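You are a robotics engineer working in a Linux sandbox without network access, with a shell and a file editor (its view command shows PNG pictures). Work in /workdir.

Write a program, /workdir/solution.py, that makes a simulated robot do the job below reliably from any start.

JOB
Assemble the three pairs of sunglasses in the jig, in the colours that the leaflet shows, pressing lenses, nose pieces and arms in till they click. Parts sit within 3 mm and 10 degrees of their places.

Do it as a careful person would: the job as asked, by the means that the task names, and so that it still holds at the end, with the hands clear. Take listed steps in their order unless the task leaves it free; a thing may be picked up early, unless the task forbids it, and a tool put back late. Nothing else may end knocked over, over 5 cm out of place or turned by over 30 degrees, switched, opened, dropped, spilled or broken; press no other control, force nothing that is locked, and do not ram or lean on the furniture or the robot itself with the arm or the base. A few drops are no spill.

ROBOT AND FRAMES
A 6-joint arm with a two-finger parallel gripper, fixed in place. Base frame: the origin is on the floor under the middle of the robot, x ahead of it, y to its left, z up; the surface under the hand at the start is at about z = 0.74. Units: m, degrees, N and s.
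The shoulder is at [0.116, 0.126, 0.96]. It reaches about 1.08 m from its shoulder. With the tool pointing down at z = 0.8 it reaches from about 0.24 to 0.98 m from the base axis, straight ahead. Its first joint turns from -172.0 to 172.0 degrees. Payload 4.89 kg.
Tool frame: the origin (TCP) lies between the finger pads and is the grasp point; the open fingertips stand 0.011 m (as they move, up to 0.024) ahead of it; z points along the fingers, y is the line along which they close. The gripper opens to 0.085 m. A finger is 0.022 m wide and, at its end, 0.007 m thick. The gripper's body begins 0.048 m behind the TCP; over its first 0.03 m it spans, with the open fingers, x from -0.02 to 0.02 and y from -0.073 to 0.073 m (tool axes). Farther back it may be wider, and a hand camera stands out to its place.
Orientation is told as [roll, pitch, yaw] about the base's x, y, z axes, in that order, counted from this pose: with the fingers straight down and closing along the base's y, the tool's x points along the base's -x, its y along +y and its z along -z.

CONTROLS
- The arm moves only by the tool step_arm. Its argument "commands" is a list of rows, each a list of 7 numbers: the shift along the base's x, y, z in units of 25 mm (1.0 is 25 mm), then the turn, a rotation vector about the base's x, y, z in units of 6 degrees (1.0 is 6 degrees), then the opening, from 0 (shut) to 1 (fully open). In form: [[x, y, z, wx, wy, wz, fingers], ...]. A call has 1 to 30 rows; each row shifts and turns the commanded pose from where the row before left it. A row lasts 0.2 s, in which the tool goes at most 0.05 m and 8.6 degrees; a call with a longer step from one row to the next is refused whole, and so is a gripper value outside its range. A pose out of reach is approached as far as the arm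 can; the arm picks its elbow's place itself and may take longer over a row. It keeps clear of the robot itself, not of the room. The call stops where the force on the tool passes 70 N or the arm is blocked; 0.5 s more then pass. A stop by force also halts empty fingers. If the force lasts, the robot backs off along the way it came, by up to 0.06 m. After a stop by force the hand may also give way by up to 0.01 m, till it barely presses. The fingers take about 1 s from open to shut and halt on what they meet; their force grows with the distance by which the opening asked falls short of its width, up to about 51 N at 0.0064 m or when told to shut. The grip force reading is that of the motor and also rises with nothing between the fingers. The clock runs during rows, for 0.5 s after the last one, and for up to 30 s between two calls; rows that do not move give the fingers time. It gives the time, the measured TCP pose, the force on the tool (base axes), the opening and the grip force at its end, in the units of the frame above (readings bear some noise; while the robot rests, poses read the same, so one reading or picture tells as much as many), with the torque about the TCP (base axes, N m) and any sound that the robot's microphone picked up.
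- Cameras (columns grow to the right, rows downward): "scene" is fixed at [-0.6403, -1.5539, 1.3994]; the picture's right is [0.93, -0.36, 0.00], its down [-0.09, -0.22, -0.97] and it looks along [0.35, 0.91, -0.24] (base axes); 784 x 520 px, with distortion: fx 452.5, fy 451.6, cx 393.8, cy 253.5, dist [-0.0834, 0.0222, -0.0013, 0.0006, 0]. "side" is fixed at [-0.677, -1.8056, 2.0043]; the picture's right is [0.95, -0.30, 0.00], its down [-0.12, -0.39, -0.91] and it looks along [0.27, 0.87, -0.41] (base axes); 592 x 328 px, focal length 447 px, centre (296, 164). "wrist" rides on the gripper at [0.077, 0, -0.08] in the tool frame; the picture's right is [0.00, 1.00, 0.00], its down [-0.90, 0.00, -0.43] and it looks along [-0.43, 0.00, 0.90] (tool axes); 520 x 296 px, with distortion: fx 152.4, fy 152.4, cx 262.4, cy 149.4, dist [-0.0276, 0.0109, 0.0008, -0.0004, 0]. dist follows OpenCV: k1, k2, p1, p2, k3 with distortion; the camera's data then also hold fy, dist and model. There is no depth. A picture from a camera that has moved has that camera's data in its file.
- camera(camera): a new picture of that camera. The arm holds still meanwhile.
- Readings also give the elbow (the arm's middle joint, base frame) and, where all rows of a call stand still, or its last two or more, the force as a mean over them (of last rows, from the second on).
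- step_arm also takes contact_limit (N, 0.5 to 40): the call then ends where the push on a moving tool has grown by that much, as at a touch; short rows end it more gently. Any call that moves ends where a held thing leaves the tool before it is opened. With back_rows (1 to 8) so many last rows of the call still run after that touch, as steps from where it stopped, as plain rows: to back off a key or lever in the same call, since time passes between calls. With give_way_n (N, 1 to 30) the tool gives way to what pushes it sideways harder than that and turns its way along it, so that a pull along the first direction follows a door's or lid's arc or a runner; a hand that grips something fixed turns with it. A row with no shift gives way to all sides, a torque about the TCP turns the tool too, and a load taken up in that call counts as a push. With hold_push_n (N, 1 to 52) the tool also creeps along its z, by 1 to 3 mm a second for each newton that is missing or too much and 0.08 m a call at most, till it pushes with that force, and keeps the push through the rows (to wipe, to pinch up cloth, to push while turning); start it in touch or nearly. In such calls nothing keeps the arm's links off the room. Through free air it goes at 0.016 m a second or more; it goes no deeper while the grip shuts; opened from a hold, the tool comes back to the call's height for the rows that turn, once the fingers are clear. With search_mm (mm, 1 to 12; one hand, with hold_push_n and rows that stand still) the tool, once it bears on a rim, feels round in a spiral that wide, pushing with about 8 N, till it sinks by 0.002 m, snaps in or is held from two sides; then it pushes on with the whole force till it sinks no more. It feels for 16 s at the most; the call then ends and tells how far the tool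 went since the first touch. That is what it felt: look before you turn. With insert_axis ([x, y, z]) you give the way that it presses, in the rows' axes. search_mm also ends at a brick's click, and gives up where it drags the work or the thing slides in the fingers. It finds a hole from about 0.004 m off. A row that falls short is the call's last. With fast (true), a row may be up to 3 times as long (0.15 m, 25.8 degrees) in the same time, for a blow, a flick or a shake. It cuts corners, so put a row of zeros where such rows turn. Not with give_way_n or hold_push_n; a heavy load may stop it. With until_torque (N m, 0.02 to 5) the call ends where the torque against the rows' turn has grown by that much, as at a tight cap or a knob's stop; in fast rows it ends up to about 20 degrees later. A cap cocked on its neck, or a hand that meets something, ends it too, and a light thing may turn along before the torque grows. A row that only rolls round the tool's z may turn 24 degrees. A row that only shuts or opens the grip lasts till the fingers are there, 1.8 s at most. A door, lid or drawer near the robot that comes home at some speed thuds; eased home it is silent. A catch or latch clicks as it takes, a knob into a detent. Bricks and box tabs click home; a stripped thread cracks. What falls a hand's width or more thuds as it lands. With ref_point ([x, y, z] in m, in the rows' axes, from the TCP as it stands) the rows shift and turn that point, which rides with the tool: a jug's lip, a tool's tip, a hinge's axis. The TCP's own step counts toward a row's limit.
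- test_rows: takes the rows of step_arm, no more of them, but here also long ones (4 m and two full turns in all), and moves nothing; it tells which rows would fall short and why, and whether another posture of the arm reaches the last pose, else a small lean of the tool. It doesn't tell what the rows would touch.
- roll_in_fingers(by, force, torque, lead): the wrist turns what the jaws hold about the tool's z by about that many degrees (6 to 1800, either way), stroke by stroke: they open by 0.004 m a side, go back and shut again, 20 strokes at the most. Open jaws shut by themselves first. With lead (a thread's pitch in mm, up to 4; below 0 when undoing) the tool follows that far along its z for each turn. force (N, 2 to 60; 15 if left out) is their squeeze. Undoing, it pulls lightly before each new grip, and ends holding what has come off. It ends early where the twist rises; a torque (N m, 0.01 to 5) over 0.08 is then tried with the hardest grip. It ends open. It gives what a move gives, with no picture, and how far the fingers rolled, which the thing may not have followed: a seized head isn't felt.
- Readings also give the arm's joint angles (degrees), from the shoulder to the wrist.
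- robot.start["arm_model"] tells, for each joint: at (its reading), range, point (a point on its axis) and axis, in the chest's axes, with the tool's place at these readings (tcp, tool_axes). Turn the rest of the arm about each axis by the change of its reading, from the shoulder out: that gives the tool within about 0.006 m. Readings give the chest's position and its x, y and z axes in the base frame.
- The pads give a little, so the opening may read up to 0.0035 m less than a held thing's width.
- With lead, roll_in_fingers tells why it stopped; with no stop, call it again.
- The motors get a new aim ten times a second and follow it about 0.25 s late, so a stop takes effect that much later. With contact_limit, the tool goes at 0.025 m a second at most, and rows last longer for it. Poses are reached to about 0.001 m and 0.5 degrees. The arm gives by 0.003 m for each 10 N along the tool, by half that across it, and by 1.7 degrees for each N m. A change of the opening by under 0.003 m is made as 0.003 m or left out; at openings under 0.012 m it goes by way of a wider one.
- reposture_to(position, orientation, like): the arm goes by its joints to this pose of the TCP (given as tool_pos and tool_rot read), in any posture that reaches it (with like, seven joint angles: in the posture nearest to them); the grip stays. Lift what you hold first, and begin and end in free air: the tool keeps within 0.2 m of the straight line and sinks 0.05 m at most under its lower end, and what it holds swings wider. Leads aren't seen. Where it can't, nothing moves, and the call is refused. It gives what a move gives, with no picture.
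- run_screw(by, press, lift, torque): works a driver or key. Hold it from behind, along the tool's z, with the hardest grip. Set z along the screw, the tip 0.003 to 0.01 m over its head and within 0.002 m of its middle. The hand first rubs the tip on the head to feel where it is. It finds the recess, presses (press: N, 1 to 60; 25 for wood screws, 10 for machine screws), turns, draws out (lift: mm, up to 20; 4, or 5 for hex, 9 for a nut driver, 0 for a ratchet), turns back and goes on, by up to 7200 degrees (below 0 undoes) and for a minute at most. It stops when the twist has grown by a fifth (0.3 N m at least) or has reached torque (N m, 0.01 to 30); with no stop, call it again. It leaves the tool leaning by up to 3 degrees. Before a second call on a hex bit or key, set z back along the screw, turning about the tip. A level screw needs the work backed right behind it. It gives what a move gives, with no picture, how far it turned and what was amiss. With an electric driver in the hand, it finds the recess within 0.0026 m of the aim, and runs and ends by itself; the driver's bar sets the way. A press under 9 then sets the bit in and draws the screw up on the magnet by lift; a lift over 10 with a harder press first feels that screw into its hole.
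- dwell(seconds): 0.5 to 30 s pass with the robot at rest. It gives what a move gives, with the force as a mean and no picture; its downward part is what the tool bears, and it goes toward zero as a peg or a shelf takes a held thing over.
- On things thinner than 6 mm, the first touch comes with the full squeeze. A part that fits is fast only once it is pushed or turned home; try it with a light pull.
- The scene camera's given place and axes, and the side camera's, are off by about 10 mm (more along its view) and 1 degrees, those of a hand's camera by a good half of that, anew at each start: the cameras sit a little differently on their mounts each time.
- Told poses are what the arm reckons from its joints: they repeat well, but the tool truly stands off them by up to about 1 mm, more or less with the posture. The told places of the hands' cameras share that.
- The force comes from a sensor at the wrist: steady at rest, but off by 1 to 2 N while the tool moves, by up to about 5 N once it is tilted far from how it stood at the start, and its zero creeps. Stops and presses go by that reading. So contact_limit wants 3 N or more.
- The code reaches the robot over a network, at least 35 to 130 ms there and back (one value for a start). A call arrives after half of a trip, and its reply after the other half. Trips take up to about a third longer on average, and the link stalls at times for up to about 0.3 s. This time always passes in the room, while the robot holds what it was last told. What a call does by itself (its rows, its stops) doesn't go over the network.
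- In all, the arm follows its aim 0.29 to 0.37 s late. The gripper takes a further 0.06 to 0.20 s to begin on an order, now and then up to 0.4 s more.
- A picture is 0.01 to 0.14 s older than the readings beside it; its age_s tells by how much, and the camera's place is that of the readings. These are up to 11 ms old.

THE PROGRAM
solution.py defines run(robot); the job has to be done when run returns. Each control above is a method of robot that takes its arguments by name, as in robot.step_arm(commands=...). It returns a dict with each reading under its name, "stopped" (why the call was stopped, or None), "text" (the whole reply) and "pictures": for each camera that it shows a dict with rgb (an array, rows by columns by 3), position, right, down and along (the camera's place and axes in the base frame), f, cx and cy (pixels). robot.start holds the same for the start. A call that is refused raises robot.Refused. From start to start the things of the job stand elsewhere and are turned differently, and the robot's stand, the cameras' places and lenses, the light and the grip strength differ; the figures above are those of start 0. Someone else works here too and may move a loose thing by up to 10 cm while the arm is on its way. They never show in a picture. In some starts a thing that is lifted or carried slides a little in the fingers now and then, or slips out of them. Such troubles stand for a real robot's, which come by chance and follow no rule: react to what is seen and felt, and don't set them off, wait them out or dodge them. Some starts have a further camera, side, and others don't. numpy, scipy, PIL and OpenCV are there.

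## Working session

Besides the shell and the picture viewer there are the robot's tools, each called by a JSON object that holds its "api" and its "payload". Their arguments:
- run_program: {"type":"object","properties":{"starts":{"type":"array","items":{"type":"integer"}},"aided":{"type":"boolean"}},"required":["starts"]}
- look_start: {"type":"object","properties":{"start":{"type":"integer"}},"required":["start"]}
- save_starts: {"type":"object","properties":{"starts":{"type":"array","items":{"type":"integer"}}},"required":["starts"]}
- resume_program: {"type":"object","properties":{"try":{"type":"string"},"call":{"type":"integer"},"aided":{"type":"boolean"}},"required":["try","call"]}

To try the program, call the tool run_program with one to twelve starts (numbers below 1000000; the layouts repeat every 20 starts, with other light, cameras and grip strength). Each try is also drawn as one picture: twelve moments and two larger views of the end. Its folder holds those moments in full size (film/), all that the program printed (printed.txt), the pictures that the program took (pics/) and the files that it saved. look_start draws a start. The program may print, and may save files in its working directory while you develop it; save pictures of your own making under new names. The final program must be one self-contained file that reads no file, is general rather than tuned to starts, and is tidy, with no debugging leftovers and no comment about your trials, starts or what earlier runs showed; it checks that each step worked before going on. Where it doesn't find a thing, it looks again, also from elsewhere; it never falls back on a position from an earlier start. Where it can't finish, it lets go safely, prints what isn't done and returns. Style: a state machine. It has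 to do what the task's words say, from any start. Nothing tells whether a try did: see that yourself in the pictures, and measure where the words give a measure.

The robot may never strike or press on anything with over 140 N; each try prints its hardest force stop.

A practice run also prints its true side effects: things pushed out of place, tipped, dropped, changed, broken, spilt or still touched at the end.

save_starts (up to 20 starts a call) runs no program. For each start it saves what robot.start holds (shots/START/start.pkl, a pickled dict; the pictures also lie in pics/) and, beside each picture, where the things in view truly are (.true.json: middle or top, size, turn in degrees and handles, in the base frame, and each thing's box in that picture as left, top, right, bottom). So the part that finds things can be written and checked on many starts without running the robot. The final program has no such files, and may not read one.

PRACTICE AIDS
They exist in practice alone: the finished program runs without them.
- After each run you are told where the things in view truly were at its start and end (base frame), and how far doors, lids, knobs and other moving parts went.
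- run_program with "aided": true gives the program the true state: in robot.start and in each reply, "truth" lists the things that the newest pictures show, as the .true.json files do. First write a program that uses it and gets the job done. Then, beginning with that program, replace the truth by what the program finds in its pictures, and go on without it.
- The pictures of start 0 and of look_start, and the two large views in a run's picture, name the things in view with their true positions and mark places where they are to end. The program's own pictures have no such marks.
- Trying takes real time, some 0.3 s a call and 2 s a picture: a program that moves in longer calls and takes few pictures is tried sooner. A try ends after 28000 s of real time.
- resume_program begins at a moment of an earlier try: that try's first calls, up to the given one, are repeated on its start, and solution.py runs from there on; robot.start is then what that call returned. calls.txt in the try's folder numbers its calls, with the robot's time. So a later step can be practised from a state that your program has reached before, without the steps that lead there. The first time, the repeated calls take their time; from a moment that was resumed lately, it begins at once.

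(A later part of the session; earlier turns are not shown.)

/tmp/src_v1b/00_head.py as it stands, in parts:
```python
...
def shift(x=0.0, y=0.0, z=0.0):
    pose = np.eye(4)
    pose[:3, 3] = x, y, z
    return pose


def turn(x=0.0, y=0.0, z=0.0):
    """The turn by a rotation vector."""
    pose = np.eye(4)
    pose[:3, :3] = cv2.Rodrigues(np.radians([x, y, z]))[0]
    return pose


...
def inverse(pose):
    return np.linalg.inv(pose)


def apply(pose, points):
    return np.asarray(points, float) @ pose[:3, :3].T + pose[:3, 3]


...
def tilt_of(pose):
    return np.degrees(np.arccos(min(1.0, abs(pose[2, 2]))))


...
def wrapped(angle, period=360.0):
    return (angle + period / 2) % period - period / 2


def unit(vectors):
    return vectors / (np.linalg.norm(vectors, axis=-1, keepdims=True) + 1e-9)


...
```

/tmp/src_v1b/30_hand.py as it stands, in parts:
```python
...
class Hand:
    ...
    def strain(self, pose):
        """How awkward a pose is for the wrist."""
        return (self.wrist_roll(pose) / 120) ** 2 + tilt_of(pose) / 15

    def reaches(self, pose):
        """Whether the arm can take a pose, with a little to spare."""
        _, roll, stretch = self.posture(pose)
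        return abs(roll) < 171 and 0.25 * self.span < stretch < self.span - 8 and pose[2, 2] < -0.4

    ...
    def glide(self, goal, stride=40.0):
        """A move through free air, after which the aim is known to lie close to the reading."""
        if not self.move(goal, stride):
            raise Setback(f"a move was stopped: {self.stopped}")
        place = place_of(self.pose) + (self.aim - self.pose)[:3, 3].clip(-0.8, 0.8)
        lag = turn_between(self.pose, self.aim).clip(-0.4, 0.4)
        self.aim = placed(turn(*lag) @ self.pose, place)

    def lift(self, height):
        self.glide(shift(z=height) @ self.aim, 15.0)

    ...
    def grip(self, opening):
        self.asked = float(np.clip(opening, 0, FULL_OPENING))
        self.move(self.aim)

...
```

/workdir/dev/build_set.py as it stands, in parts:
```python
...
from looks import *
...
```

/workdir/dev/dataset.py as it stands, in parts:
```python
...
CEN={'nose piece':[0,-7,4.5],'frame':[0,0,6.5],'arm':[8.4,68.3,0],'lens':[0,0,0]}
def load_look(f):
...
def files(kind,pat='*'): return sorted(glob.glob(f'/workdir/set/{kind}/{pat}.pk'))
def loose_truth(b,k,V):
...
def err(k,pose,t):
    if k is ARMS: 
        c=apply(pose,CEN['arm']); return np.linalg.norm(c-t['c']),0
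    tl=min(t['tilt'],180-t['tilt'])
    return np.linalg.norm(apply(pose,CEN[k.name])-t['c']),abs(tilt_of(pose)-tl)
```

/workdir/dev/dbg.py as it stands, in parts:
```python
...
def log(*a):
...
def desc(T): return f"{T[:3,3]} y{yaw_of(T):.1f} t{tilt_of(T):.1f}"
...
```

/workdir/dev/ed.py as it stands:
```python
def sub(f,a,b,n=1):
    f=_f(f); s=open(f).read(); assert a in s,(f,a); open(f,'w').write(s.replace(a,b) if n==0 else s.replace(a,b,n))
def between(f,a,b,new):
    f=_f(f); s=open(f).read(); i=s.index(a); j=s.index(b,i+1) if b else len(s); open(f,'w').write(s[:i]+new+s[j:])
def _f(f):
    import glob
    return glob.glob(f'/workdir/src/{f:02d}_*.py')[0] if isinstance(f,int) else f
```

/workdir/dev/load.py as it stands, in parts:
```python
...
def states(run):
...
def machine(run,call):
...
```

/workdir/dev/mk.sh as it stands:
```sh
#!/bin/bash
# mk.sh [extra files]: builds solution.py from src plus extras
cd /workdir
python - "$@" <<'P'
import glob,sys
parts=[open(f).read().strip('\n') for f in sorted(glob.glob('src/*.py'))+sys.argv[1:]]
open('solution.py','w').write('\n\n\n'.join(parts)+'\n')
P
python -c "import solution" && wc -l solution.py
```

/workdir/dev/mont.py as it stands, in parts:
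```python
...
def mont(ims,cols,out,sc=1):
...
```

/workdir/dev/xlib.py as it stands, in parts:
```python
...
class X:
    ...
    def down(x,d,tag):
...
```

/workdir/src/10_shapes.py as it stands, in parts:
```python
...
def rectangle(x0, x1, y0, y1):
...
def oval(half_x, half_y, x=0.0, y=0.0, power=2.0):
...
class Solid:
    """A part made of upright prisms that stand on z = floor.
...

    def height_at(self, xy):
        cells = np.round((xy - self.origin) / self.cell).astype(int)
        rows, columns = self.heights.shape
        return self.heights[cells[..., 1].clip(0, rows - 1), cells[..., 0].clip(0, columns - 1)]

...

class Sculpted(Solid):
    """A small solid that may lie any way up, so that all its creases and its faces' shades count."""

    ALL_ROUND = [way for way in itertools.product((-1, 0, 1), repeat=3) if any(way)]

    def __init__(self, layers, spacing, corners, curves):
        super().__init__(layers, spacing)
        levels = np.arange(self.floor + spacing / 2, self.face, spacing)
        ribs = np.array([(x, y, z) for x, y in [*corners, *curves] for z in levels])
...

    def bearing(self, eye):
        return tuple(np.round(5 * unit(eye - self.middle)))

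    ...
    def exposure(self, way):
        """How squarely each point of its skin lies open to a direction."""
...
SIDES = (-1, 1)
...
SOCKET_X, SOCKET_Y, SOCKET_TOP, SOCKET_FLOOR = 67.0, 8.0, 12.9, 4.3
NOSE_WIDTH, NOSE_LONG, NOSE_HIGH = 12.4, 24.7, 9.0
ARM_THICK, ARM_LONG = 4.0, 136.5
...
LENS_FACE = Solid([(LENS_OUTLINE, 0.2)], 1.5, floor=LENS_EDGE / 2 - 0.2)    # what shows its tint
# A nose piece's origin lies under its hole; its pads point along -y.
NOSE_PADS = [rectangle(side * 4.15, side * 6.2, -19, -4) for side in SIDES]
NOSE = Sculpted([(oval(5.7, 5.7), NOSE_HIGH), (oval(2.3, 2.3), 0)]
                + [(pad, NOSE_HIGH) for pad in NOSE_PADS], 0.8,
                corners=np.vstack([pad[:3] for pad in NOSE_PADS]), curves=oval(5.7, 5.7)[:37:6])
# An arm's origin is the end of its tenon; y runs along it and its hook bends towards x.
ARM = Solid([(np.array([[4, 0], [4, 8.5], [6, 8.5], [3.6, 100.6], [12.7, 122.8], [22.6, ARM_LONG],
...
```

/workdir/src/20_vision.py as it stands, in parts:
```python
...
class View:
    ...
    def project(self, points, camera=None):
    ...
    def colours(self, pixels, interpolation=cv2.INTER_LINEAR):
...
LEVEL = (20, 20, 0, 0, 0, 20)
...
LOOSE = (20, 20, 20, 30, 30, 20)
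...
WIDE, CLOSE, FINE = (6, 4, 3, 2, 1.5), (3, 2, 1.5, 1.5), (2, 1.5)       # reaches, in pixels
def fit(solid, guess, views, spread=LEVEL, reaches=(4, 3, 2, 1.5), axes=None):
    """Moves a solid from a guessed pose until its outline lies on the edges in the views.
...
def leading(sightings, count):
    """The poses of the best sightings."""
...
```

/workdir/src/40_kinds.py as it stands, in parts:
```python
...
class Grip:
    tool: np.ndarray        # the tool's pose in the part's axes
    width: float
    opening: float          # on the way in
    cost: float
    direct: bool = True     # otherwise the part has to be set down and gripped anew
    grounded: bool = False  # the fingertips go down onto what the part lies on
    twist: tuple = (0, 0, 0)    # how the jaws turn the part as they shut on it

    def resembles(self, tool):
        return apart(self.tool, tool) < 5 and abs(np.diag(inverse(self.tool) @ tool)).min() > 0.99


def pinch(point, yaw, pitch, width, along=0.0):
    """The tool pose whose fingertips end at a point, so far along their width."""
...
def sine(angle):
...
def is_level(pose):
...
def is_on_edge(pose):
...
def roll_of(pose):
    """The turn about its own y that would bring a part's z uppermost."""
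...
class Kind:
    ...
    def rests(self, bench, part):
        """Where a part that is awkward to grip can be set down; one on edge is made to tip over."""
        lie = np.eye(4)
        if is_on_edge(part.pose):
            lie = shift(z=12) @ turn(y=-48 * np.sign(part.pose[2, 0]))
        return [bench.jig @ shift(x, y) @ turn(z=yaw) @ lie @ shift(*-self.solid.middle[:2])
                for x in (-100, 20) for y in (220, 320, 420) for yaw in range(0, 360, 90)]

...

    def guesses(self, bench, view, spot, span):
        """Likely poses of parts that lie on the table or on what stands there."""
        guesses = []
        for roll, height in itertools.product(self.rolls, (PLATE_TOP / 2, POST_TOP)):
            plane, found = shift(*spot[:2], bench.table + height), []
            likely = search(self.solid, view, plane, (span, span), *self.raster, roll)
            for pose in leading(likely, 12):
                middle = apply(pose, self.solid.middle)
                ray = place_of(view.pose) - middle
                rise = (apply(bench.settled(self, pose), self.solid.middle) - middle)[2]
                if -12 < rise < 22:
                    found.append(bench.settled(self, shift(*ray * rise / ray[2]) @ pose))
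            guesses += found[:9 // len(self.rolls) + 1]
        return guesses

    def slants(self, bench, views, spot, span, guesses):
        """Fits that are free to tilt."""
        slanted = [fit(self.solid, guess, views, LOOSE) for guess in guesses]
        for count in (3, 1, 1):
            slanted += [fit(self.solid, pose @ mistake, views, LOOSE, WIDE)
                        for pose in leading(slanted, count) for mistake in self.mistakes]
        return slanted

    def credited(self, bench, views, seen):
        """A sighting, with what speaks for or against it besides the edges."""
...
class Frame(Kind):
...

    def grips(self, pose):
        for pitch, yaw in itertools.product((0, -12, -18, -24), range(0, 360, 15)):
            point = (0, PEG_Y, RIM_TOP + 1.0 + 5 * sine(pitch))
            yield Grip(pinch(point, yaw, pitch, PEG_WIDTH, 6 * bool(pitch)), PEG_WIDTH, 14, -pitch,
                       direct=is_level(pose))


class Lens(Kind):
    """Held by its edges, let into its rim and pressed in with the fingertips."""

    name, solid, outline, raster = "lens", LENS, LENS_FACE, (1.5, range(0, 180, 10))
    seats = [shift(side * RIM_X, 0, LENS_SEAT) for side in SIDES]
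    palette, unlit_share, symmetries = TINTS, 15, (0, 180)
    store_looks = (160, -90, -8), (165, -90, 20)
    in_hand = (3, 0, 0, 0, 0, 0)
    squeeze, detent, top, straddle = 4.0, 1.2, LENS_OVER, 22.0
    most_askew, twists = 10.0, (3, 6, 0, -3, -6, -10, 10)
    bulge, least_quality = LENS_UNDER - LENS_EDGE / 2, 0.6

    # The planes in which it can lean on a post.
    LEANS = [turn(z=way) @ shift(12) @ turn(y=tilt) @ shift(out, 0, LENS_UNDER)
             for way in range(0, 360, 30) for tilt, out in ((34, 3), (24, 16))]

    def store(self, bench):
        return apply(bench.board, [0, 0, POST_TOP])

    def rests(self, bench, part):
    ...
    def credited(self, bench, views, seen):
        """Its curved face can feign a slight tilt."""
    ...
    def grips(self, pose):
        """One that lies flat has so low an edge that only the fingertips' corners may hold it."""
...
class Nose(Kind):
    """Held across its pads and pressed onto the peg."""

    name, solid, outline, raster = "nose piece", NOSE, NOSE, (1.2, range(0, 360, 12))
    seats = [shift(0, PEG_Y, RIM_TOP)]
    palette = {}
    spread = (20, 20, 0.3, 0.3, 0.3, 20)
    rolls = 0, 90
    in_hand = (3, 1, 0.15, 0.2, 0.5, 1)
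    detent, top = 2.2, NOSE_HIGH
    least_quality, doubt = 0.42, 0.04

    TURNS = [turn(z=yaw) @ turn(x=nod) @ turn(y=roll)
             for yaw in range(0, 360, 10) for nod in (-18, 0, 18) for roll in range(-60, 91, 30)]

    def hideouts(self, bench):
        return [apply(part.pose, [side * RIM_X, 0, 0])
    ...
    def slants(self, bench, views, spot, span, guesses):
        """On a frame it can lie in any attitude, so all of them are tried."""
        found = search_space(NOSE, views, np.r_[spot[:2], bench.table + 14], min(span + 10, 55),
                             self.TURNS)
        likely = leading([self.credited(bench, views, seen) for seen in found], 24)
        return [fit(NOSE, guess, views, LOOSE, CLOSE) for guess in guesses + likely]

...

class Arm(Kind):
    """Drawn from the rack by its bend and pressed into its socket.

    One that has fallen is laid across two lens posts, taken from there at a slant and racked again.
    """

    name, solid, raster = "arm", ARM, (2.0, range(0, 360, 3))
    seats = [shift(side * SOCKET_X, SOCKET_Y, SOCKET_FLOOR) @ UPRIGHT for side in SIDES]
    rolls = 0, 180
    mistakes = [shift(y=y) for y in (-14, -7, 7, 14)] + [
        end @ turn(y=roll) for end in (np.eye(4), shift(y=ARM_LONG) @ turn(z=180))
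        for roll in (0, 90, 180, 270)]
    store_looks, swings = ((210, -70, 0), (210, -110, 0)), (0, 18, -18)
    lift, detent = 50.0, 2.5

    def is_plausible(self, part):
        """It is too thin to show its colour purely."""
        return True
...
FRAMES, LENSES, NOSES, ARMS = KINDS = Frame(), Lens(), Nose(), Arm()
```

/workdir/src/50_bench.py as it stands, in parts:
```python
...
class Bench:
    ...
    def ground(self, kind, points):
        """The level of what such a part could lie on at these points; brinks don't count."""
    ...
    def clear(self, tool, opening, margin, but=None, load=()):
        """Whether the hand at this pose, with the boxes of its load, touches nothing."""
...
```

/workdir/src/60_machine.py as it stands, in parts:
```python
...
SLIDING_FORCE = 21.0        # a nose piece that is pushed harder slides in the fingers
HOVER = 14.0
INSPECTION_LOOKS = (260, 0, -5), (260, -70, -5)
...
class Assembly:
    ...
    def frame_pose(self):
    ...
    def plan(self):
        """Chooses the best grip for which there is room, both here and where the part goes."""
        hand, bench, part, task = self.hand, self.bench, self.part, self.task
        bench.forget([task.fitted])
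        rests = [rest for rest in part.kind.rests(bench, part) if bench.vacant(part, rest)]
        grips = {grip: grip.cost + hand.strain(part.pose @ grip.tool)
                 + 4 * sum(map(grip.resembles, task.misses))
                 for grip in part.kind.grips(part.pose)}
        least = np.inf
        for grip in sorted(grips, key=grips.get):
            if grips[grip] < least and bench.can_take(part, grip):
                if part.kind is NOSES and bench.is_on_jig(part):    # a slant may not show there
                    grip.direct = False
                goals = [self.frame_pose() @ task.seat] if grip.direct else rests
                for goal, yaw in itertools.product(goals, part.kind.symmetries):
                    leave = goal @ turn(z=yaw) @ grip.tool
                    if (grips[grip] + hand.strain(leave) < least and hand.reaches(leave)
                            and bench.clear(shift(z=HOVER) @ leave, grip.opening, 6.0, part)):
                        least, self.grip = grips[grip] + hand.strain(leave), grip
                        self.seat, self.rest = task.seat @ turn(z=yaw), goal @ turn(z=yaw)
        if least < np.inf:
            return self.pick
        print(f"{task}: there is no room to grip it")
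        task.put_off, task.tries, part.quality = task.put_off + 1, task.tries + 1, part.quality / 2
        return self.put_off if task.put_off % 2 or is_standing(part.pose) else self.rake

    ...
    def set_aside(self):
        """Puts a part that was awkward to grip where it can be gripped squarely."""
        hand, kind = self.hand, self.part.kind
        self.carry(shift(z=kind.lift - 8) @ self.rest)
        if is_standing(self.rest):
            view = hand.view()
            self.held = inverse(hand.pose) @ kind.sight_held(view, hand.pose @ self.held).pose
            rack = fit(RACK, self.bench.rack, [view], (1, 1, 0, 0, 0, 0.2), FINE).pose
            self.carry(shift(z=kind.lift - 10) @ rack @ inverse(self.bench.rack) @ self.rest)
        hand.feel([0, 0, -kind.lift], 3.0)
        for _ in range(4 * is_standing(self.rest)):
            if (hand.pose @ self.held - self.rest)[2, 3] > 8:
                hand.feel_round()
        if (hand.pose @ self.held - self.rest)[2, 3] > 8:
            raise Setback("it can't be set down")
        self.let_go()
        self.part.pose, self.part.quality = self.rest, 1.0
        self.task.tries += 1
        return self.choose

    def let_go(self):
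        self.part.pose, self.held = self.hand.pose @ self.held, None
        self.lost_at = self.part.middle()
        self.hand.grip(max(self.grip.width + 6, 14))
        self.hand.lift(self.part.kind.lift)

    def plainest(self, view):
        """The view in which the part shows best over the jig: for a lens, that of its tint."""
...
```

```bash
cd /workdir && export OMP_NUM_THREADS=1 OPENBLAS_NUM_THREADS=1 PYTHONPATH=$PYTHONPATH:dev; cat > dev/t.py <<'E'
from ed import *
between(10,'class Sculpted(Solid):','    def bearing(self','''class NoseShape(Solid):
    """A ring with two pads, which point along -y; the origin lies under the ring's hole.

    It is small and may lie any way up, so all its creases and the shades of its faces count.
    """

    ALL_ROUND = [way for way in itertools.product((-1, 0, 1), repeat=3) if any(way)]

    def __init__(self):
        ring, pads = oval(5.8, 5.8), [rectangle(side * 4, side * 6.4, -19.4, -4) for side in SIDES]
        super().__init__([(outline, NOSE_HIGH) for outline in [ring] + pads]
                         + [(oval(2.2, 2.2), 0)], 0.8)
        levels, curves = np.arange(0.4, NOSE_HIGH, 0.8), ring[:37:6]
        ribs = np.array([(x, y, z) for x, y in [*pads[0][:3], *pads[1][:3], *curves]
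                         for z in levels])
        self.points = np.vstack([self.points, ribs])
        self.points *= self.narrowing(self.points)
        self.directions = np.vstack([self.directions, 0 * ribs + [0, 0, 1]])
        self.crisp = np.arange(len(self.points)) < len(self.points) - len(curves) * len(levels)
        grid = self.middle + 0.4 * np.stack(np.mgrid[-18:19, -34:35, -14:15], -1)
        inside = self.contains(grid)
        inward = np.stack(np.gradient(ndimage.gaussian_filter(1.0 * inside, 1.2)), -1)
        skin = ndimage.binary_dilation(inside) & ~inside
        self.skin, self.normals = grid[skin][::5], -unit(inward[skin][::5])
        self.openness = np.array([self.exposure(way) for way in self.ALL_ROUND]).T

    def narrowing(self, points):
        """The pads stand closer together at the bottom; that tells which way up it lies."""
        depth = (points[..., 1:2] <= -4) * (1 - points[..., 2:] / NOSE_HIGH).clip(0, 1)
        return 1 - depth * [0.16, 0, 0]

    def contains(self, points):
        return super().contains(points / self.narrowing(points))

''')
between(10,"# A nose piece's origin","# An arm's origin","NOSE = NoseShape()\n")
sub(10,'12.4, 24.7, 9.0','12.4, 25.2, 9.0')
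sub(10,'''    def height_at(self''','''    def rolled(self, angle):
        """The change of pose that turns it about the y through its middle."""
        return shift(*self.middle) @ turn(y=angle) @ shift(*-self.middle)

    def height_at(self''')
sub(40,'''    twist: tuple = (0, 0, 0)    # how the jaws turn the part as they shut on it
''','''    twist: tuple = (0, 0, 0)    # how the jaws turn the part as they shut on it
    lie: float = 0.0        # how far the part is rolled about its y when it is set down
''')
between(40,'        """Where a part that is awkward','    def guesses(self','''        """Where a part that is awkward to grip can be set down."""
        return [bench.jig @ shift(x, y) @ turn(z=yaw) @ shift(*-self.solid.middle[:2])
                for x in (-100, 20) for y in (220, 320, 420) for yaw in range(0, 360, 90)]

    def lying(self, rest, roll):
        """The pose of a part that is set down rolled, on the same ground."""
        rolled = self.solid.rolled(roll)
        sunk = self.solid.floor - apply(rolled, self.solid.points)[:, 2].min()
        return shift(z=sunk) @ rest @ rolled

    def edge_grips(self, pose, ys):
        """Grips across the faces of a part that stands on edge, to set it down so that it tips."""
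        width, roll = self.solid.face - self.solid.floor, roll_of(pose)
        for (rank, y), yaw, gap, (z, grounded) in itertools.product(
                enumerate(ys), (90, -90), (14, 6), self.edge_depths):
            middle = shift(0, y, self.solid.middle[2]) @ turn(y=roll)
            yield Grip(middle @ pinch((0, 0, z), yaw, 0, width), width, width + gap,
                       14 + rank + z - gap / 3, direct=False, grounded=grounded,
                       twist=(0, wrapped(roll, 90), 0), lie=-48 * np.sign(roll))

''')
sub(40,'''    rolls = 0, 90
''','''    rolls, edge_depths = (0, 90), ((-1, False), (2, False))
''')
sub(40,'''    rolls = 0, 180
''','''    rolls, edge_depths = (0, 180), ((-1, True),)
''')
sub(40,'''    def slants(self, bench, views, spot, span, guesses):
        """On a frame''','''    def either_way_up(self, poses):
        return [pose @ NOSE.rolled(roll) for pose in poses for roll in (0, 180)]

    def guesses(self, bench, view, spot, span):
        return self.either_way_up(super().guesses(bench, view, spot, span))

    def sightings(self, bench, views, spot, span, earlier):
        """On edge it hardly shows which side is its top, so that is taken to be as before."""
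        return [seen for seen in super().sightings(bench, views, spot, span, earlier)
                if all(seen.pose[:2, 2] @ pose[:2, 2] > -0.8 for pose in earlier)]

    def slants(self, bench, views, spot, span, guesses):
        """On a frame''')
sub(40,'''        likely = leading([self.credited(bench, views, seen) for seen in found], 24)
        return [fit(NOSE, guess, views, LOOSE, CLOSE) for guess in guesses + likely]''','''        likely = leading([self.credited(bench, views, seen) for seen in found], 20)
        return [fit(NOSE, guess, views, LOOSE, CLOSE)
                for guess in guesses + self.either_way_up(likely)]''')
between(40,'''    def grips(self, pose):
        if is_on_edge(pose):
            yield from self.edge_grips(pose, [-4])''','class Arm(Kind)','''    def grips(self, pose):
        """One that isn't right way up is taken by its ends and given a quarter turn at a time."""
        roll = 90 * round(roll_of(pose) / 90)
        face, (_, y, z) = NOSE.rolled(roll), NOSE.middle
        bottom = z - (NOSE_WIDTH if roll % 180 else NOSE_HIGH) / 2
        for side, pitch in itertools.product(SIDES, (58, 52)):
            if abs(wrapped(roll + 90 * side)) < abs(roll):
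                tool = pinch((-1.5 * side, y, bottom + 1.3), 90 - 90 * side, pitch, NOSE_LONG, -11)
                yield Grip(face @ tool, NOSE_LONG, NOSE_LONG + 10, (58 - pitch) / 3,
                           direct=False, lie=-roll - 90 * side)
        if roll % 180:
            yield from self.edge_grips(pose, (-4, -10, 2))
            return
        for pitch, yaw, gap, along in itertools.product(
                (0, -12, -22), (90, -90), (11, 5), (0, 6, -6)):
            point = (0, -4, max(2.8, 1.0 + (11 - along) * sine(pitch)))
            yield Grip(face @ pinch(point, yaw, pitch, NOSE_WIDTH, along), NOSE_WIDTH,
                       NOSE_WIDTH + gap, 12 + point[2] - pitch - gap / 3 + abs(along) / 2,
                       direct=is_level(pose) and not pitch and not roll, lie=roll)
        for yaw, along in itertools.product((0, 180), (0, 5, -5)):
            yield Grip(face @ pinch((0, y, 2.8), yaw, 0, NOSE_LONG, along), NOSE_LONG,
                       NOSE_LONG + 8, 20 + abs(along) / 2, direct=False, lie=roll)


''')
sub(60,'''                goals = [self.frame_pose() @ task.seat] if grip.direct else rests
''','''                goals = ([self.frame_pose() @ task.seat] if grip.direct
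                         else [part.kind.lying(rest, grip.lie) for rest in rests])
''')
sub(60,'''        self.hand.lift(self.part.kind.lift)

    def plainest''','''        self.hand.glide(self.hand.aim @ shift(z=-self.part.kind.lift), 15.0)

    def plainest''')
sub('dev/dataset.py','''    tl=min(t['tilt'],180-t['tilt'])
    return np.linalg.norm(apply(pose,CEN[k.name])-t['c']),abs(tilt_of(pose)-tl)''','''    tl=min(t['tilt'],180-t['tilt'])
    if k is NOSES: return np.linalg.norm(apply(pose,CEN[k.name])-t['c']),abs(np.degrees(np.arccos(pose[2,2].clip(-1,1)))-t['tilt'])
    return np.linalg.norm(apply(pose,CEN[k.name])-t['c']),abs(tilt_of(pose)-tl)''')
E
python dev/t.py && (python dev/ev.py nose > /tmp/ev.txt 2>&1 &) ; sleep 570; cat /tmp/ev.txt
```

```text
(no output)
```

```bash
while pgrep -f dev/ev.py >/dev/null; do sleep 5; [ $((++n)) -gt 112 ] && break; done; cat /tmp/ev.txt
```

```text
close true 119 median 0.71 | 0.34:040_47_186:t70 0.37:040_47_183:t70 0.40:040_47_195:t28 0.41:040_47_198:t28 0.46:041_43_093:t58 0.46:041_43_133:t180 0.50:041_43_128:t180 0.51:041_43_007:t0 0.53:041_43_318:t180 0.53:041_43_327:t180 0.53:042_41_082:t91 0.54:041_43_109:t180 0.56:030_13_238:t0 0.56:040_43_153:t87
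close phantom 82 | 0.84:033_15_302:t0 0.83:033_15_296:t0 0.81:033_15_311:t0 0.39:036_39_059:t86 0.38:033_17_524:t64 0.36:039_110_153:t67 0.34:030_11_047:t84 0.33:040_46_166:t79 0.33:039_110_045:t86 0.33:036_21_057:t86
close thr miss/phantom 0.26:0/43 0.30:0/18 0.34:0/7 0.38:2/5 0.42:4/3 0.46:4/3 0.50:6/3 0.54:11/3 0.58:19/3
  bad pose 040_47_183:t70:d2.4:52 040_47_186:t70:d1.8:47 040_47_198:t28:d1.0:128 041_43_109:t180:d0.8:180 041_43_128:t180:d1.1:174 041_43_133:t180:d2.0:176 041_43_327:t180:d1.1:180
far true 98 median 0.7 | 0.00:030_12_046:t0 0.00:040_41_147:t30 0.00:040_46_146:t33 0.00:040_46_148:t33 0.00:040_47_180:t28 0.00:042_41_001:t30 0.00:042_41_016:t30 0.00:042_41_017:t30 0.00:042_41_017:t90 0.34:040_47_178:t70 0.42:042_41_016:t90 0.44:040_115_131:t5 0.44:040_47_178:t28 0.46:040_47_180:t70
far phantom 104 | 0.62:037_28_053:t86 0.48:030_9_079:t86 0.47:036_21_036:t86 0.46:040_41_036:t86 0.46:036_23_167:t83 0.44:036_23_271:t59 0.44:030_13_042:t86 0.43:041_43_169:t72 0.43:037_28_049:t0 0.42:042_41_017:t31
far thr miss/phantom 0.26:9/76 0.30:9/51 0.34:9/33 0.38:10/23 0.42:11/9 0.46:13/5 0.50:15/1 0.54:19/1 0.58:24/1
cpu 5.8 9.9
```

```bash
cd /workdir && dev/mk.sh dev/dbg.py dev/x5.py
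```

```text
2185 solution.py
```

{"api": "resume_program", "payload": {"try": "040_start43", "call": 594, "aided": true}}

```text
start 43: the program ran to its end; ended at 2990 s after 1104 calls; force stops 0; side effects: none; picture: runs/043_start43/film.png
truly, at the start (base frame, m): black frame middle [0.442, 0.058, 0.747], turned 83.0 degrees; red frame middle [0.472, 0.329, 0.747], turned -111.0 degrees; white frame middle [0.669, 0.241, 0.747], turned -104.0 degrees; green lens middle [0.517, -0.263, 0.763], turned -93.0 degrees; green lens middle [0.625, -0.346, 0.757], turned -85.0 degrees; brown lens middle [0.52, -0.342, 0.763], turned -79.0 degrees; brown lens middle [0.68, -0.26, 0.763], turned -86.0 degrees; blue lens middle [0.603, -0.27, 0.763], turned -82.0 degrees; blue lens middle [0.685, -0.338, 0.763], turned -90.0 degrees; nose piece middle [0.541, 0.162, 0.745], turned -157.0 degrees; nose piece middle [0.599, 0.079, 0.745], turned 55.0 degrees; black arm middle [0.66, -0.461, 0.814], turned 0.0 degrees; black arm middle [0.54, -0.461, 0.814], turned 0.0 degrees; red arm middle [0.5, -0.461, 0.814], turned 0.0 degrees; red arm middle [0.62, -0.461, 0.814], turned 0.0 degrees; white arm middle [0.58, -0.461, 0.814], turned 0.0 degrees
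truly, at the end (base frame, m): black frame middle [0.689, -0.071, 0.757], turned -90.0 degrees; red frame middle [0.604, -0.07, 0.757], turned -90.0 degrees; white frame middle [0.521, -0.071, 0.757], turned -90.0 degrees; green lens middle [0.689, -0.037, 0.754], turned -90.0 degrees; green lens middle [0.689, -0.105, 0.754], turned -90.0 degrees; brown lens middle [0.604, -0.036, 0.754], turned -91.0 degrees; brown lens middle [0.604, -0.104, 0.754], turned -89.0 degrees; blue lens middle [0.521, -0.105, 0.754], turned -89.0 degrees; blue lens middle [0.521, -0.037, 0.754], turned -90.0 degrees; nose piece middle [0.625, 0.149, 0.744], turned 91.0 degrees; nose piece middle [0.692, -0.071, 0.76], turned -90.0 degrees; black arm middle [0.66, -0.461, 0.814], turned 0.0 degrees; black arm middle [0.54, -0.461, 0.814], turned 0.0 degrees; red arm middle [0.5, -0.461, 0.814], turned 0.0 degrees; red arm middle [0.62, -0.461, 0.814], turned 0.0 degrees; white arm middle [0.58, -0.461, 0.814], turned 0.0 degrees
1609s review nose piece of pair 2: it doesn't lie in its seat
2367s review nose piece of pair 1: it doesn't lie in its seat
Not done: nose piece of pair 2, nose piece of pair 1, black arm of pair 3, black arm of pair 3, red arm of pair 2, red arm of pair 2, white arm of pair 1, white arm of pair 1
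```

{"api": "resume_program", "payload": {"try": "040_start41", "call": 645, "aided": true}}

```text
start 41: the program ran to its end; ended at 1456 s after 311 calls; force stops 0; side effects: none; picture: runs/044_start41/film.png
truly, at the start (base frame, m): black frame middle [0.696, 0.134, 0.747], turned -93.0 degrees; red frame middle [0.588, 0.257, 0.747], turned 52.0 degrees; white frame middle [0.924, 0.1, 0.747], turned 21.0 degrees; green lens middle [0.665, -0.273, 0.763], turned -90.0 degrees; green lens middle [0.75, -0.338, 0.763], turned -90.0 degrees; brown lens middle [0.658, -0.349, 0.763], turned -89.0 degrees; brown lens middle [0.83, -0.26, 0.762], turned -91.0 degrees; blue lens middle [0.75, -0.273, 0.763], turned -90.0 degrees; blue lens middle [0.835, -0.344, 0.763], turned -96.0 degrees; nose piece middle [0.78, 0.107, 0.745], turned -4.0 degrees; nose piece middle [0.577, 0.113, 0.745], turned 56.0 degrees; nose piece middle [0.794, 0.272, 0.745], turned 122.0 degrees; black arm middle [0.81, -0.461, 0.814], turned 0.0 degrees; black arm middle [0.69, -0.461, 0.814], turned 0.0 degrees; red arm middle [0.65, -0.461, 0.814], turned 0.0 degrees; red arm middle [0.77, -0.461, 0.814], turned 0.0 degrees
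truly, at the end (base frame, m): black frame middle [0.84, -0.07, 0.757], turned -90.0 degrees; red frame middle [0.754, -0.07, 0.757], turned -90.0 degrees; white frame middle [0.67, -0.07, 0.757], turned -90.0 degrees; green lens middle [0.841, -0.104, 0.754], turned -92.0 degrees; green lens middle [0.84, -0.036, 0.754], turned -90.0 degrees; brown lens middle [0.754, -0.104, 0.754], turned -90.0 degrees; brown lens middle [0.754, -0.036, 0.754], turned -91.0 degrees; blue lens middle [0.67, -0.104, 0.754], turned -92.0 degrees; blue lens middle [0.67, -0.036, 0.754], turned -89.0 degrees; nose piece middle [0.843, -0.07, 0.76], turned -92.0 degrees; nose piece middle [0.757, -0.07, 0.76], turned -85.0 degrees; nose piece middle [0.673, -0.07, 0.76], turned -89.0 degrees; black arm middle [0.81, -0.461, 0.814], turned 0.0 degrees; black arm middle [0.69, -0.461, 0.814], turned 0.0 degrees; red arm middle [0.65, -0.461, 0.814], turned 0.0 degrees; red arm middle [0.77, -0.461, 0.814], turned 0.0 degrees
Not done: black arm of pair 3, black arm of pair 3, red arm of pair 2, red arm of pair 2, white arm of pair 1, white arm of pair 1
```

```bash
cd /workdir && cat > dev/nb.sh <<'E'
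#!/bin/bash
# brief of a nose recovery
grep "^       \[\|^   grip \[\|SETBACK\|heard\|\] rake\|\] search\|\] check" runs/$1/log.txt | sed -E 's/^ +\[[^]]*\] //; s/true-est \[[^]]*\]//; s/^ +grip \[[^]]*\]/      G/; s/take \[[^]]*\]//; s/ +/ /g' | cut -c1-90 | awk '/^q/{printf "\n%s",$0;next}{printf " ;%s",$0}'; echo
E
chmod +x dev/nb.sh; dev/nb.sh 044_start41; dev/nb.sh 043_start43 | head -45
```

```text
 ;[938s c645] search nose piece of pair 3
q0.78 [719.8 -50.2 751.6] y171.9 t20.8 | y170.0 t19 
q0.60 [780.5 -73.3 755.1] y-58.8 t85.0 | y-145.0 t90 
q0.38 [661.6 -66.3 761.7] y92.2 t86.2 | y170.0 t19
q0.84 [719.9 -49.9 752. ] y172.0 t20.7 | y170.0 t19
q0.68 [780.8 -72.1 755. ] y-55.7 t85.1 | y-145.0 t90
q0.55 [848.6 -60.7 765.7] y-108.6 t23.6 | y-107.0 t30
q0.68 [846.4 -64.9 758.7] y-107.5 t31.4 | y-107.0 t30
q0.79 [719.9 -50.1 751.9] y171.6 t20.7 | y170.0 t19 ; G y180.0 t0.0 25.2 33.2 22.5 False False y-8.4 t20.7
q0.79 [846.6 -65.1 758.3] y-106.8 t31.5 | y-107.0 t30 ; G y180.0 t0.0 25.2 33.2 22.5 False False y73.2 t31.5
q0.66 [780.8 -72.3 755.1] y-56.7 t85.3 | y-145.0 t90 ; G y90.0 t84.7 9.0 23.0 11.3 False False y33.3 t27.8
q0.76 [775.8 140.9 740.1] y-178.5 t0.1 | y-179.0 t0 ; G y90.0 t0.0 12.4 23.4 11.1 True False y-88.5 t0.1 ; !! heard: snap [849.9 -70.8 788.1] y0.4 t0.8 [-3.8 1. 27.8] 0.0 ;[1269s c820] check nose piece of pair 3
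q0.82 [656.7 141.4 740.3] y-179.6 t0.0 | y-179.0 t0 ; G y90.0 t0.0 12.4 23.4 11.1 True False y-89.6 t0.0 ; !! heard: snap [764. -70.1 788.1] y0.4 t0.4 [-2.9 1.2 26.2] 0.0 ;[1358s c890] check nose piece of pair 2
q0.73 [783.5 248.8 746.3] y-89.3 t86.0 | y-89.0 t87 ; G y90.0 t86.0 9.0 23.0 8.3 False False y0.7 t0.1
q0.77 [782.8 154.3 740.2] y-89.8 t0.1 | y-90.0 t0 ; G y90.0 t0.0 12.4 23.4 11.1 True False y0.2 t0.1 ; !! heard: snap [675.3 -70.7 782.1] y0.5 t0.7 [-2.5 1.4 19.4] 12.200000000000001 ;[1448s c949] check nose piece of pair 1
 ;[934s c594] search nose piece of pair 3
q0.62 [601.1 -68.3 762.2] y-161.0 t85.0 | y-140.0 t87 
q0.57 [729.2 -80.9 758.7] y-83.6 t0.1 | y99.0 t180 
q0.52 [533.8 -87. 754.7] y-104.1 t1.5 | y-103.0 t0
q0.64 [600.8 -68.3 761.5] y-165.1 t85.2 | y-140.0 t87
q0.65 [729.7 -80.3 758.9] y-79.7 t7.1 | y99.0 t180
q0.60 [533.9 -86.6 754.8] y-102.9 t1.4 | y-103.0 t0
q0.70 [533.7 -86.6 755.1] y-103.9 t1.4 | y-103.0 t0 ; G y-0.0 t0.0 25.2 33.2 20.0 False False y-103.9 t1.4
q0.73 [729.7 -80.3 758.8] y-80.5 t7.1 | y99.0 t180 ; G y-90.0 t0.0 12.4 23.4 14.1 False False y9.1 t7.1
q0.71 [600.2 -68.5 761.9] y-165.5 t85.6 | y-140.0 t87 ; G y-90.0 t85.6 9.0 23.0 11.3 False False y-75.5 t0.8
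q0.74 [623.9 156.5 739.6] y1.0 t0.2 | y1.0 t0 ; G y90.0 t0.0 12.4 23.4 11.1 True False y91.0 t0.2 ; !! heard: snap [695.8 -70.7 781.3] y0.2 t0.4 [-0.6 1. 21.3] 12.4 ;[1209s c731] check nose piece of pair 3
q0.63 [510.7 149. 748.7] y-86.4 t0.2 | y92.0 t180 ; G y-90.0 t0.0 12.4 23.4 11.1 False False y3.6 t0.2
q0.57 [631.2 149.7 740. ] y-90.4 t4.9 | y90.0 t180 ; G y90.0 t0.0 12.4 23.4 11.1 False False y-0.6 t4.9
q0.59 [630.1 149.6 748.5] y-87.3 t0.2 | y91.0 t180 ; G y-90.0 t0.0 12.4 23.4 11.1 False False y2.7 t0.2
q0.60 [630.2 149.1 748.7] y-87.6 t0.1 | y91.0 t180 ; G y-90.0 t0.0 12.4 23.4 11.1 False False y2.4 t0.1
q0.59 [631.1 150.4 748.8] y-89.7 t0.1 | y91.0 t180 ; G y-90.0 t0.0 12.4 23.4 11.1 False False y0.3 t0.1
q0.58 [631.5 150.6 748.9] y-88.1 t0.2 | y90.0 t180 ; G y-90.0 t0.0 12.4 23.4 11.1 False False y1.9 t0.2
q0.62 [631.6 148.9 748.7] y-88.8 t0.2 | y90.0 t180 ; G y-90.0 t0.0 12.4 23.4 11.1 False False y1.2 t0.2
q0.58 [630. 149.1 739.8] y-89.8 t0.2 | y90.0 t180 ; G y90.0 t0.0 12.4 23.4 11.1 True False y0.2 t0.2 ; SETBACK it doesn't lie in its seat
q0.52 [613.5 -69.9 754.6] y-89.7 t0.1 | y90.0 t180 ; G y90.0 t0.0 12.4 23.4 11.1 False False y0.3 t0.1
q0.62 [631.1 150. 748.7] y-87.8 t0.2 | y91.0 t180 ; G y-90.0 t0.0 12.4 23.4 11.1 False False y2.2 t0.2
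q0.58 [631.1 149.5 749. ] y-89.9 t0.1 | y91.0 t180 ; G y-90.0 t0.0 12.4 23.4 11.1 False False y0.1 t0.1
q0.58 [631.5 149. 748.7] y-87.7 t0.2 | y90.0 t180 ; G y-90.0 t0.0 12.4 23.4 11.1 False False y2.3 t0.2
q0.59 [631.8 150.5 748.7] y-88.4 t0.1 | y91.0 t180 ; G y-90.0 t0.0 12.4 23.4 11.1 False False y1.6 t0.1
q0.56 [631. 150.3 748.9] y-89.6 t0.1 | y91.0 t180 ; G y-90.0 t0.0 12.4 23.4 11.1 False False y0.4 t0.1
q0.59 [631.1 150.2 748.6] y-88.1 t0.2 | y90.0 t180 ; G y-90.0 t0.0 12.4 23.4 11.1 False False y1.9 t0.2
q0.61 [630.8 148.8 748.8] y-88.0 t0.2 | y91.0 t180 ; G y-90.0 t0.0 12.4 23.4 11.1 False False y2.0 t0.2
q0.60 [630.8 148.8 749.1] y-88.8 t0.1 | y91.0 t180 ; G y-90.0 t0.0 12.4 23.4 11.1 False False y1.2 t0.1
q0.58 [631.8 149.3 748.8] y-87.8 t0.2 | y91.0 t180 ; G y-90.0 t0.0 12.4 23.4 11.1 False False y2.2 t0.2
q0.59 [631.3 149.5 748.8] y-88.5 t0.2 | y90.0 t180 ; G y-90.0 t0.0 12.4 23.4 11.1 False False y1.5 t0.2
q0.58 [630.9 149.8 748.9] y-89.9 t0.1 | y90.0 t180 ; G y-90.0 t0.0 12.4 23.4 11.1 False False y0.1 t0.1
q0.62 [630.5 149.7 748.6] y-88.8 t0.1 | y90.0 t180 ; G y-90.0 t0.0 12.4 23.4 11.1 False False y1.2 t0.1
q0.65 [631.7 149.2 748.9] y-90.2 t0.1 | y90.0 t180 ; G y-90.0 t0.0 12.4 23.4 11.1 False False y-0.2 t0.1
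q0.56 [631.3 148.7 748.6] y-88.3 t0.3 | y90.0 t180 ; G y-90.0 t0.0 12.4 23.4 11.1 False False y1.7 t0.3
q0.60 [631.6 149.3 748.5] y-88.3 t0.1 | y91.0 t180 ; G y-90.0 t0.0 12.4 23.4 11.1 False False y1.7 t0.1
q0.59 [631.2 149.7 739.6] y-89.6 t0.2 | y90.0 t180 ; G y90.0 t0.0 12.4 23.4 11.1 True False y0.4 t0.2 ; SETBACK it doesn't lie in its seat
q0.56 [530.6 -71. 754.8] y-88.3 t0.1 | y91.0 t180 ; G y90.0 t0.0 12.4 23.4 11.1 False False y1.7 t0.1
q0.60 [630.6 149.5 748.9] y-88.4 t0.2 | y91.0 t180 ; G y-90.0 t0.0 12.4 23.4 11.1 False False y1.6 t0.2
q0.58 [631. 150. 748.8] y-89.2 t0.1 | y91.0 t180 ; G y-90.0 t0.0 12.4 23.4 11.1 False False y0.8 t0.1
q0.58 [630.9 149.9 748.7] y-87.6 t0.2 | y91.0 t180 ; G y-90.0 t0.0 12.4 23.4 11.1 False False y2.4 t0.2
q0.57 [630.8 149.2 748.7] y-89.3 t0.1 | y91.0 t180 ; G y-90.0 t0.0 12.4 23.4 11.1 False False y0.7 t0.1
q0.59 [630.4 149.6 749.3] y-88.3 t2.9 | y91.0 t180 ; G y-90.0 t0.0 12.4 23.4 11.1 False False y1.7 t2.9
q0.57 [631.7 149.2 748.7] y-87.2 t0.2 | y91.0 t180 ; G y-90.0 t0.0 12.4 23.4 11.1 False False y2.8 t0.2
q0.61 [631.5 149.4 748.7] y-88.5 t0.1 | y90.0 t180 ; G y-90.0 t0.0 12.4 23.4 11.1 False False y1.5 t0.1
q0.56 [630.8 149.9 748.7] y-90.1 t0.1 | y91.0 t180 ; G y-90.0 t0.0 12.4 23.4 11.1 False False y-0.1 t0.1
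```

```bash
cd /workdir && export OMP_NUM_THREADS=1 OPENBLAS_NUM_THREADS=1 PYTHONPATH=$PYTHONPATH:dev; python dev/build_set.py '04[34]_*'; cat > dev/t8.py <<'E'
from dataset import *
ims=[]
sel={'up':[],'down':[],'edge':[]}
for f in files('nose','04[134]_*_24'):
    b,k,spot,span,V=load_look(f)
    for t in loose_truth(b,k,V):
        if np.linalg.norm(t['c'][:2]-spot[:2])<20 and t['c'][2]<748:
            g=shift(*t['c'][:2],b.table)@turn(z=t['yaw']+180*(t['tilt']>170))@shift(0,7,0)
            if t['tilt']>170: g=g@NOSE.rolled(180)
            if 80<t['tilt']<100: sel['edge'].append((V,t)); continue
            sel['down' if t['tilt']>170 else 'up'].append((V,fit(NOSE,g,V,LEVEL,CLOSE).pose))
print({k:len(v) for k,v in sel.items()})
xs=np.arange(-15,15,0.1); 
for name,z in (('up',9),('down',0)):
    grid=np.stack(np.broadcast_arrays(xs,(-xs-7)[:,None],z),-1)
    A=np.array([v.colours(v.project(apply(p,grid)),cv2.INTER_LANCZOS4) for V,p in sel[name] for v in V]).mean(0)
    print(name,A[195:230,70:231:8,2].mean(0).round())
    A=(A+1.5*(A-cv2.GaussianBlur(A,(0,0),9))).clip(0,255); A[::50]=A[:,::50].transpose(1,0,2)*0+[255,0,0]; A[:,::50]=[255,0,0]; ims.append(A[...,::-1].astype(np.uint8))
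for V,t in sel['edge']:
    for v in V:
        u=v.project(t['c']); k=150/18
        ims.append(cv2.warpAffine(v.rgb[...,::-1].clip(0,255).astype(np.uint8),np.array([[k,0,150-k*u[0]],[0,k,150-k*u[1]]]),(300,300),flags=cv2.INTER_LANCZOS4))
mont(ims,5,'v/a.png',1)
A=machine('043_start43',[d['call'] for d in states('043_start43') if d['state']=='plan'][7])
for g in list(NOSES.grips(A.part.pose))[:4]:
    take=A.part.pose@g.tool; print(desc(take),g.lie,A.bench.clear(take,g.opening,.6,A.part),A.bench.clear(take,g.width,.3,A.part),A.bench.clear(take@shift(z=-25),g.opening,5,A.part),A.hand.reaches(take),A.hand.strain(take),[round(tilt_of(NOSES.lying(r,g.lie)@g.tool)) for r in NOSES.rests(A.bench,A.part)][:1])
E
python dev/t8.py
```

```text
043_start43 23; 044_start41 12; {'up': 5, 'down': 18, 'edge': 2}
up [ 68.  76.  98. 119. 117.  91.  62.  49.  48.  48.  47.  47.  48.  50.  63.  93. 119. 121. 100.  79.  71.]
down [ 78.  82.  95. 115. 131. 132. 115.  85.  56.  40.  36.  36.  43.  65.  96. 122. 131. 121.  97.  73.  60.]
[622.85 161.56 762.83] yaw 92.4 tilt 58.1 270 True True True True 4.089796433873934 [32]
[622.95 159.2  764.21] yaw 92.4 tilt 52.1 270 True True True True 3.73765702204837 [38]
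[623.9  136.12 762.86] yaw -87.6 tilt 57.9 90 True True True True 4.048432137000625 [32]
[623.8  138.49 764.23] yaw -87.6 tilt 51.9 90 True True True True 3.6958284043281013 [38]
```

View /workdir/v/a.png

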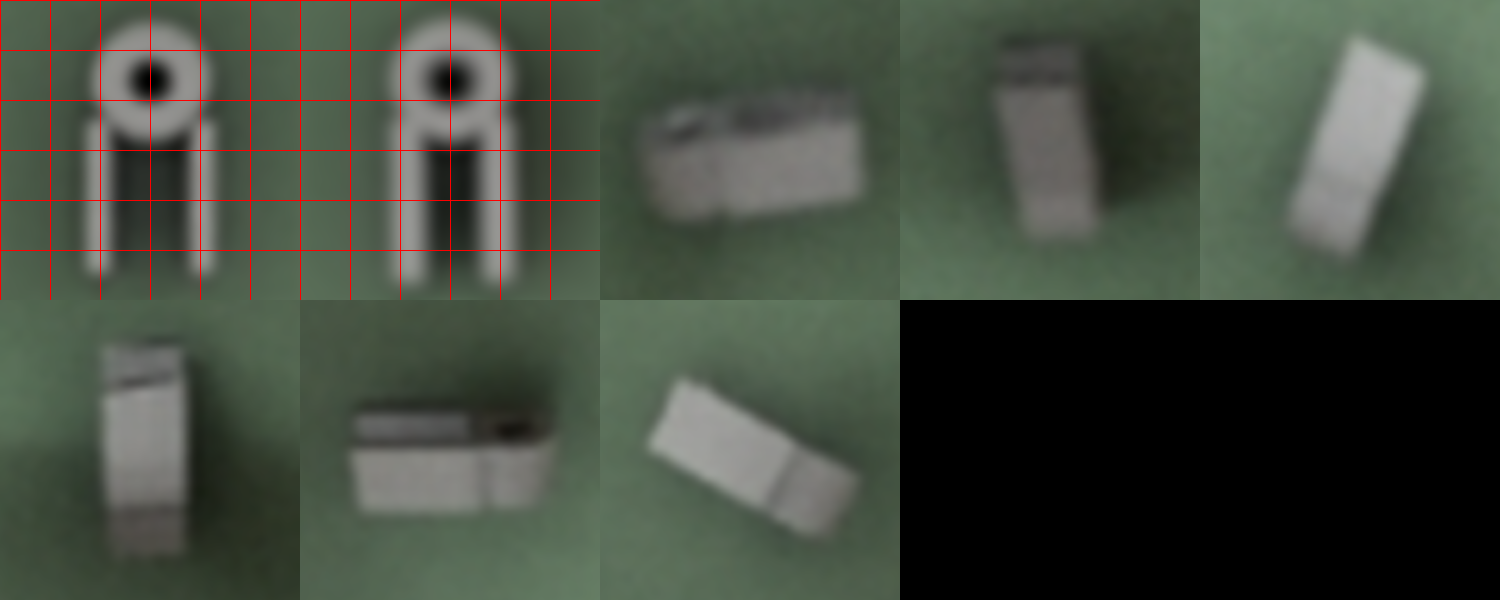

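```bash
cd /workdir && export OMP_NUM_THREADS=1 OPENBLAS_NUM_THREADS=1 PYTHONPATH=$PYTHONPATH:dev; cat > dev/t.py <<'E'
from ed import *
between(10,'''    def __init__(self):
        ring, pads''','        grid = self.middle','''    def __init__(self):
        under, over = self.section(2.7, -20.2, 2.8), self.section(4.0, -19.4, 2.1)
        super().__init__(under, 0.8)
        top, shares = Solid(over, 0.8), np.linspace(0.05, 0.95, 11)
        ends = [np.vstack([left[:3], right[:3], ring[:37:6]])
                for (ring, _), (left, _), (right, _), _ in (under, over)]
        ribs = np.array([[*low + share * (high - low), share * NOSE_HIGH]
                         for low, high in zip(*ends) for share in shares])
        lower, upper = self.points[:, 2] == 0, top.points[:, 2] > 0
        self.points = np.vstack([self.points[lower], top.points[upper], ribs])
        self.directions = np.vstack([self.directions[lower], top.directions[upper],
                                     0 * ribs + [0, 0, 1]])
        self.crisp = (self.directions[:, 2] == 0) | (self.points[:, 1] < -1)
''')
between(10,'    def narrowing(','    def bearing(','''    def section(self, gap, end, hole):
        return [(oval(5.9, 5.9), NOSE_HIGH),
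                *((rectangle(side * gap, side * 6.3, end, -4), NOSE_HIGH) for side in SIDES),
                (oval(hole, hole), 0)]

    def contains(self, points):
        """The pads are thicker and the hole is wider at the bottom; that tells which way is up."""
        x, y, z = np.moveaxis(points, -1, 0)
        ring = (np.hypot(x, y) < 5.9) & (np.hypot(x, y) > np.maximum(2.1, 2.8 - z / 2))
        pads = (abs(x) < 6.3) & (abs(x) > 2.7 + z / 7) & (y < -4) & (y > z / 11 - 20.2)
        return (ring | pads) & (z > 0) & (z < NOSE_HIGH)

''')
sub(10,'np.mgrid[-18:19, -34:35, -14:15]','np.mgrid[-18:19, -35:36, -14:15]')
sub(60,'''                    if (grips[grip] + hand.strain(leave) < least and hand.reaches(leave)
                            and bench.clear(shift(z=HOVER) @ leave, grip.opening, 6.0, part)):''','''                    above = shift(z=HOVER if grip.direct else REST_HOVER) @ leave
                    if (grips[grip] + hand.strain(leave) < least and hand.reaches(leave)
                            and bench.clear(above, grip.opening, 6.0, part)):''')
sub(60,'HOVER = 14.0','HOVER, REST_HOVER = 14.0, 20.0')
sub(60,'- self.rest)[2, 3] > 8:','- self.rest)[2, 3] > 12:',0)
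E
python dev/t.py; cat > dev/t8.py <<'E'
from dataset import *
import random
random.seed(0)
F=files('nose','04[134]_*_24')+files('nose','040_start4[36]*_24')+random.sample(files('nose','03*_24'),60); d={0:[],1:[]}
for f in F:
    b,k,spot,span,V=load_look(f)
    for t in loose_truth(b,k,V):
        if np.linalg.norm(t['c'][:2]-spot[:2])<20 and (t['tilt']<3 or t['tilt']>177):
            dn=int(t['tilt']>170); g=shift(*t['c'][:2],b.table if t['c'][2]<748 else t['c'][2]-4.8)@turn(z=t['yaw']+180*dn)@shift(0,7,0)@NOSE.rolled(180*dn)
            a,c=[k.credited(b,V,fit(NOSE,x,V,k.spread,CLOSE)) for x in (g,g@NOSE.rolled(180))]
            d[dn].append((a.quality,a.quality-c.quality,*(apply(inverse(a.pose),t['c'])-[0,-7,4.5])))
for dn in d: x=np.array(d[dn]); print(dn,len(x),x.mean(0),np.sort(x[:,1])[:14])
E
python dev/t8.py
```

```text
0 52 [ 0.73  0.24  0.   -0.27  0.58] [0.09 0.13 0.15 0.16 0.18 0.18 0.2  0.2  0.2  0.21 0.21 0.21 0.22 0.22]
1 30 [ 0.76  0.16 -0.09 -0.03  0.04] [0.06 0.09 0.1  0.12 0.13 0.14 0.14 0.14 0.14 0.15 0.15 0.16 0.16 0.16]
```

```bash
cd /workdir && dev/mk.sh dev/dbg.py dev/x5.py
```

```text
2192 solution.py
```

{"api": "resume_program", "payload": {"try": "040_start43", "call": 594, "aided": true}}

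```text
start 43: the program ran to its end; ended at 1595 s after 393 calls; force stops 0; side effects: none; picture: runs/045_start43/film.png
truly, at the start (base frame, m): black frame middle [0.442, 0.058, 0.747], turned 83.0 degrees; red frame middle [0.472, 0.329, 0.747], turned -111.0 degrees; white frame middle [0.669, 0.241, 0.747], turned -104.0 degrees; green lens middle [0.517, -0.263, 0.763], turned -93.0 degrees; green lens middle [0.625, -0.346, 0.757], turned -85.0 degrees; brown lens middle [0.52, -0.342, 0.763], turned -79.0 degrees; brown lens middle [0.68, -0.26, 0.763], turned -86.0 degrees; blue lens middle [0.603, -0.27, 0.763], turned -82.0 degrees; blue lens middle [0.685, -0.338, 0.763], turned -90.0 degrees; nose piece middle [0.541, 0.162, 0.745], turned -157.0 degrees; nose piece middle [0.599, 0.079, 0.745], turned 55.0 degrees; black arm middle [0.66, -0.461, 0.814], turned 0.0 degrees; black arm middle [0.54, -0.461, 0.814], turned 0.0 degrees; red arm middle [0.5, -0.461, 0.814], turned 0.0 degrees; red arm middle [0.62, -0.461, 0.814], turned 0.0 degrees; white arm middle [0.58, -0.461, 0.814], turned 0.0 degrees
truly, at the end (base frame, m): black frame middle [0.689, -0.071, 0.757], turned -90.0 degrees; red frame middle [0.604, -0.07, 0.757], turned -90.0 degrees; white frame middle [0.521, -0.071, 0.757], turned -90.0 degrees; green lens middle [0.69, -0.037, 0.754], turned -90.0 degrees; green lens middle [0.689, -0.105, 0.754], turned -91.0 degrees; brown lens middle [0.604, -0.036, 0.754], turned -91.0 degrees; brown lens middle [0.604, -0.104, 0.754], turned -89.0 degrees; blue lens middle [0.521, -0.105, 0.754], turned -89.0 degrees; blue lens middle [0.521, -0.037, 0.754], turned -90.0 degrees; nose piece middle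 [0.524, -0.071, 0.76], turned -88.0 degrees; nose piece middle [0.607, -0.071, 0.76], turned -88.0 degrees; nose piece middle [0.692, -0.071, 0.76], turned -91.0 degrees; black arm middle [0.66, -0.461, 0.814], turned 0.0 degrees; black arm middle [0.54, -0.461, 0.814], turned 0.0 degrees; red arm middle [0.5, -0.461, 0.814], turned 0.0 degrees; red arm middle [0.62, -0.461, 0.814], turned 0.0 degrees
1315s review nose piece of pair 2: it doesn't lie in its seat
Not done: black arm of pair 3, black arm of pair 3, red arm of pair 2, red arm of pair 2, white arm of pair 1, white arm of pair 1
```

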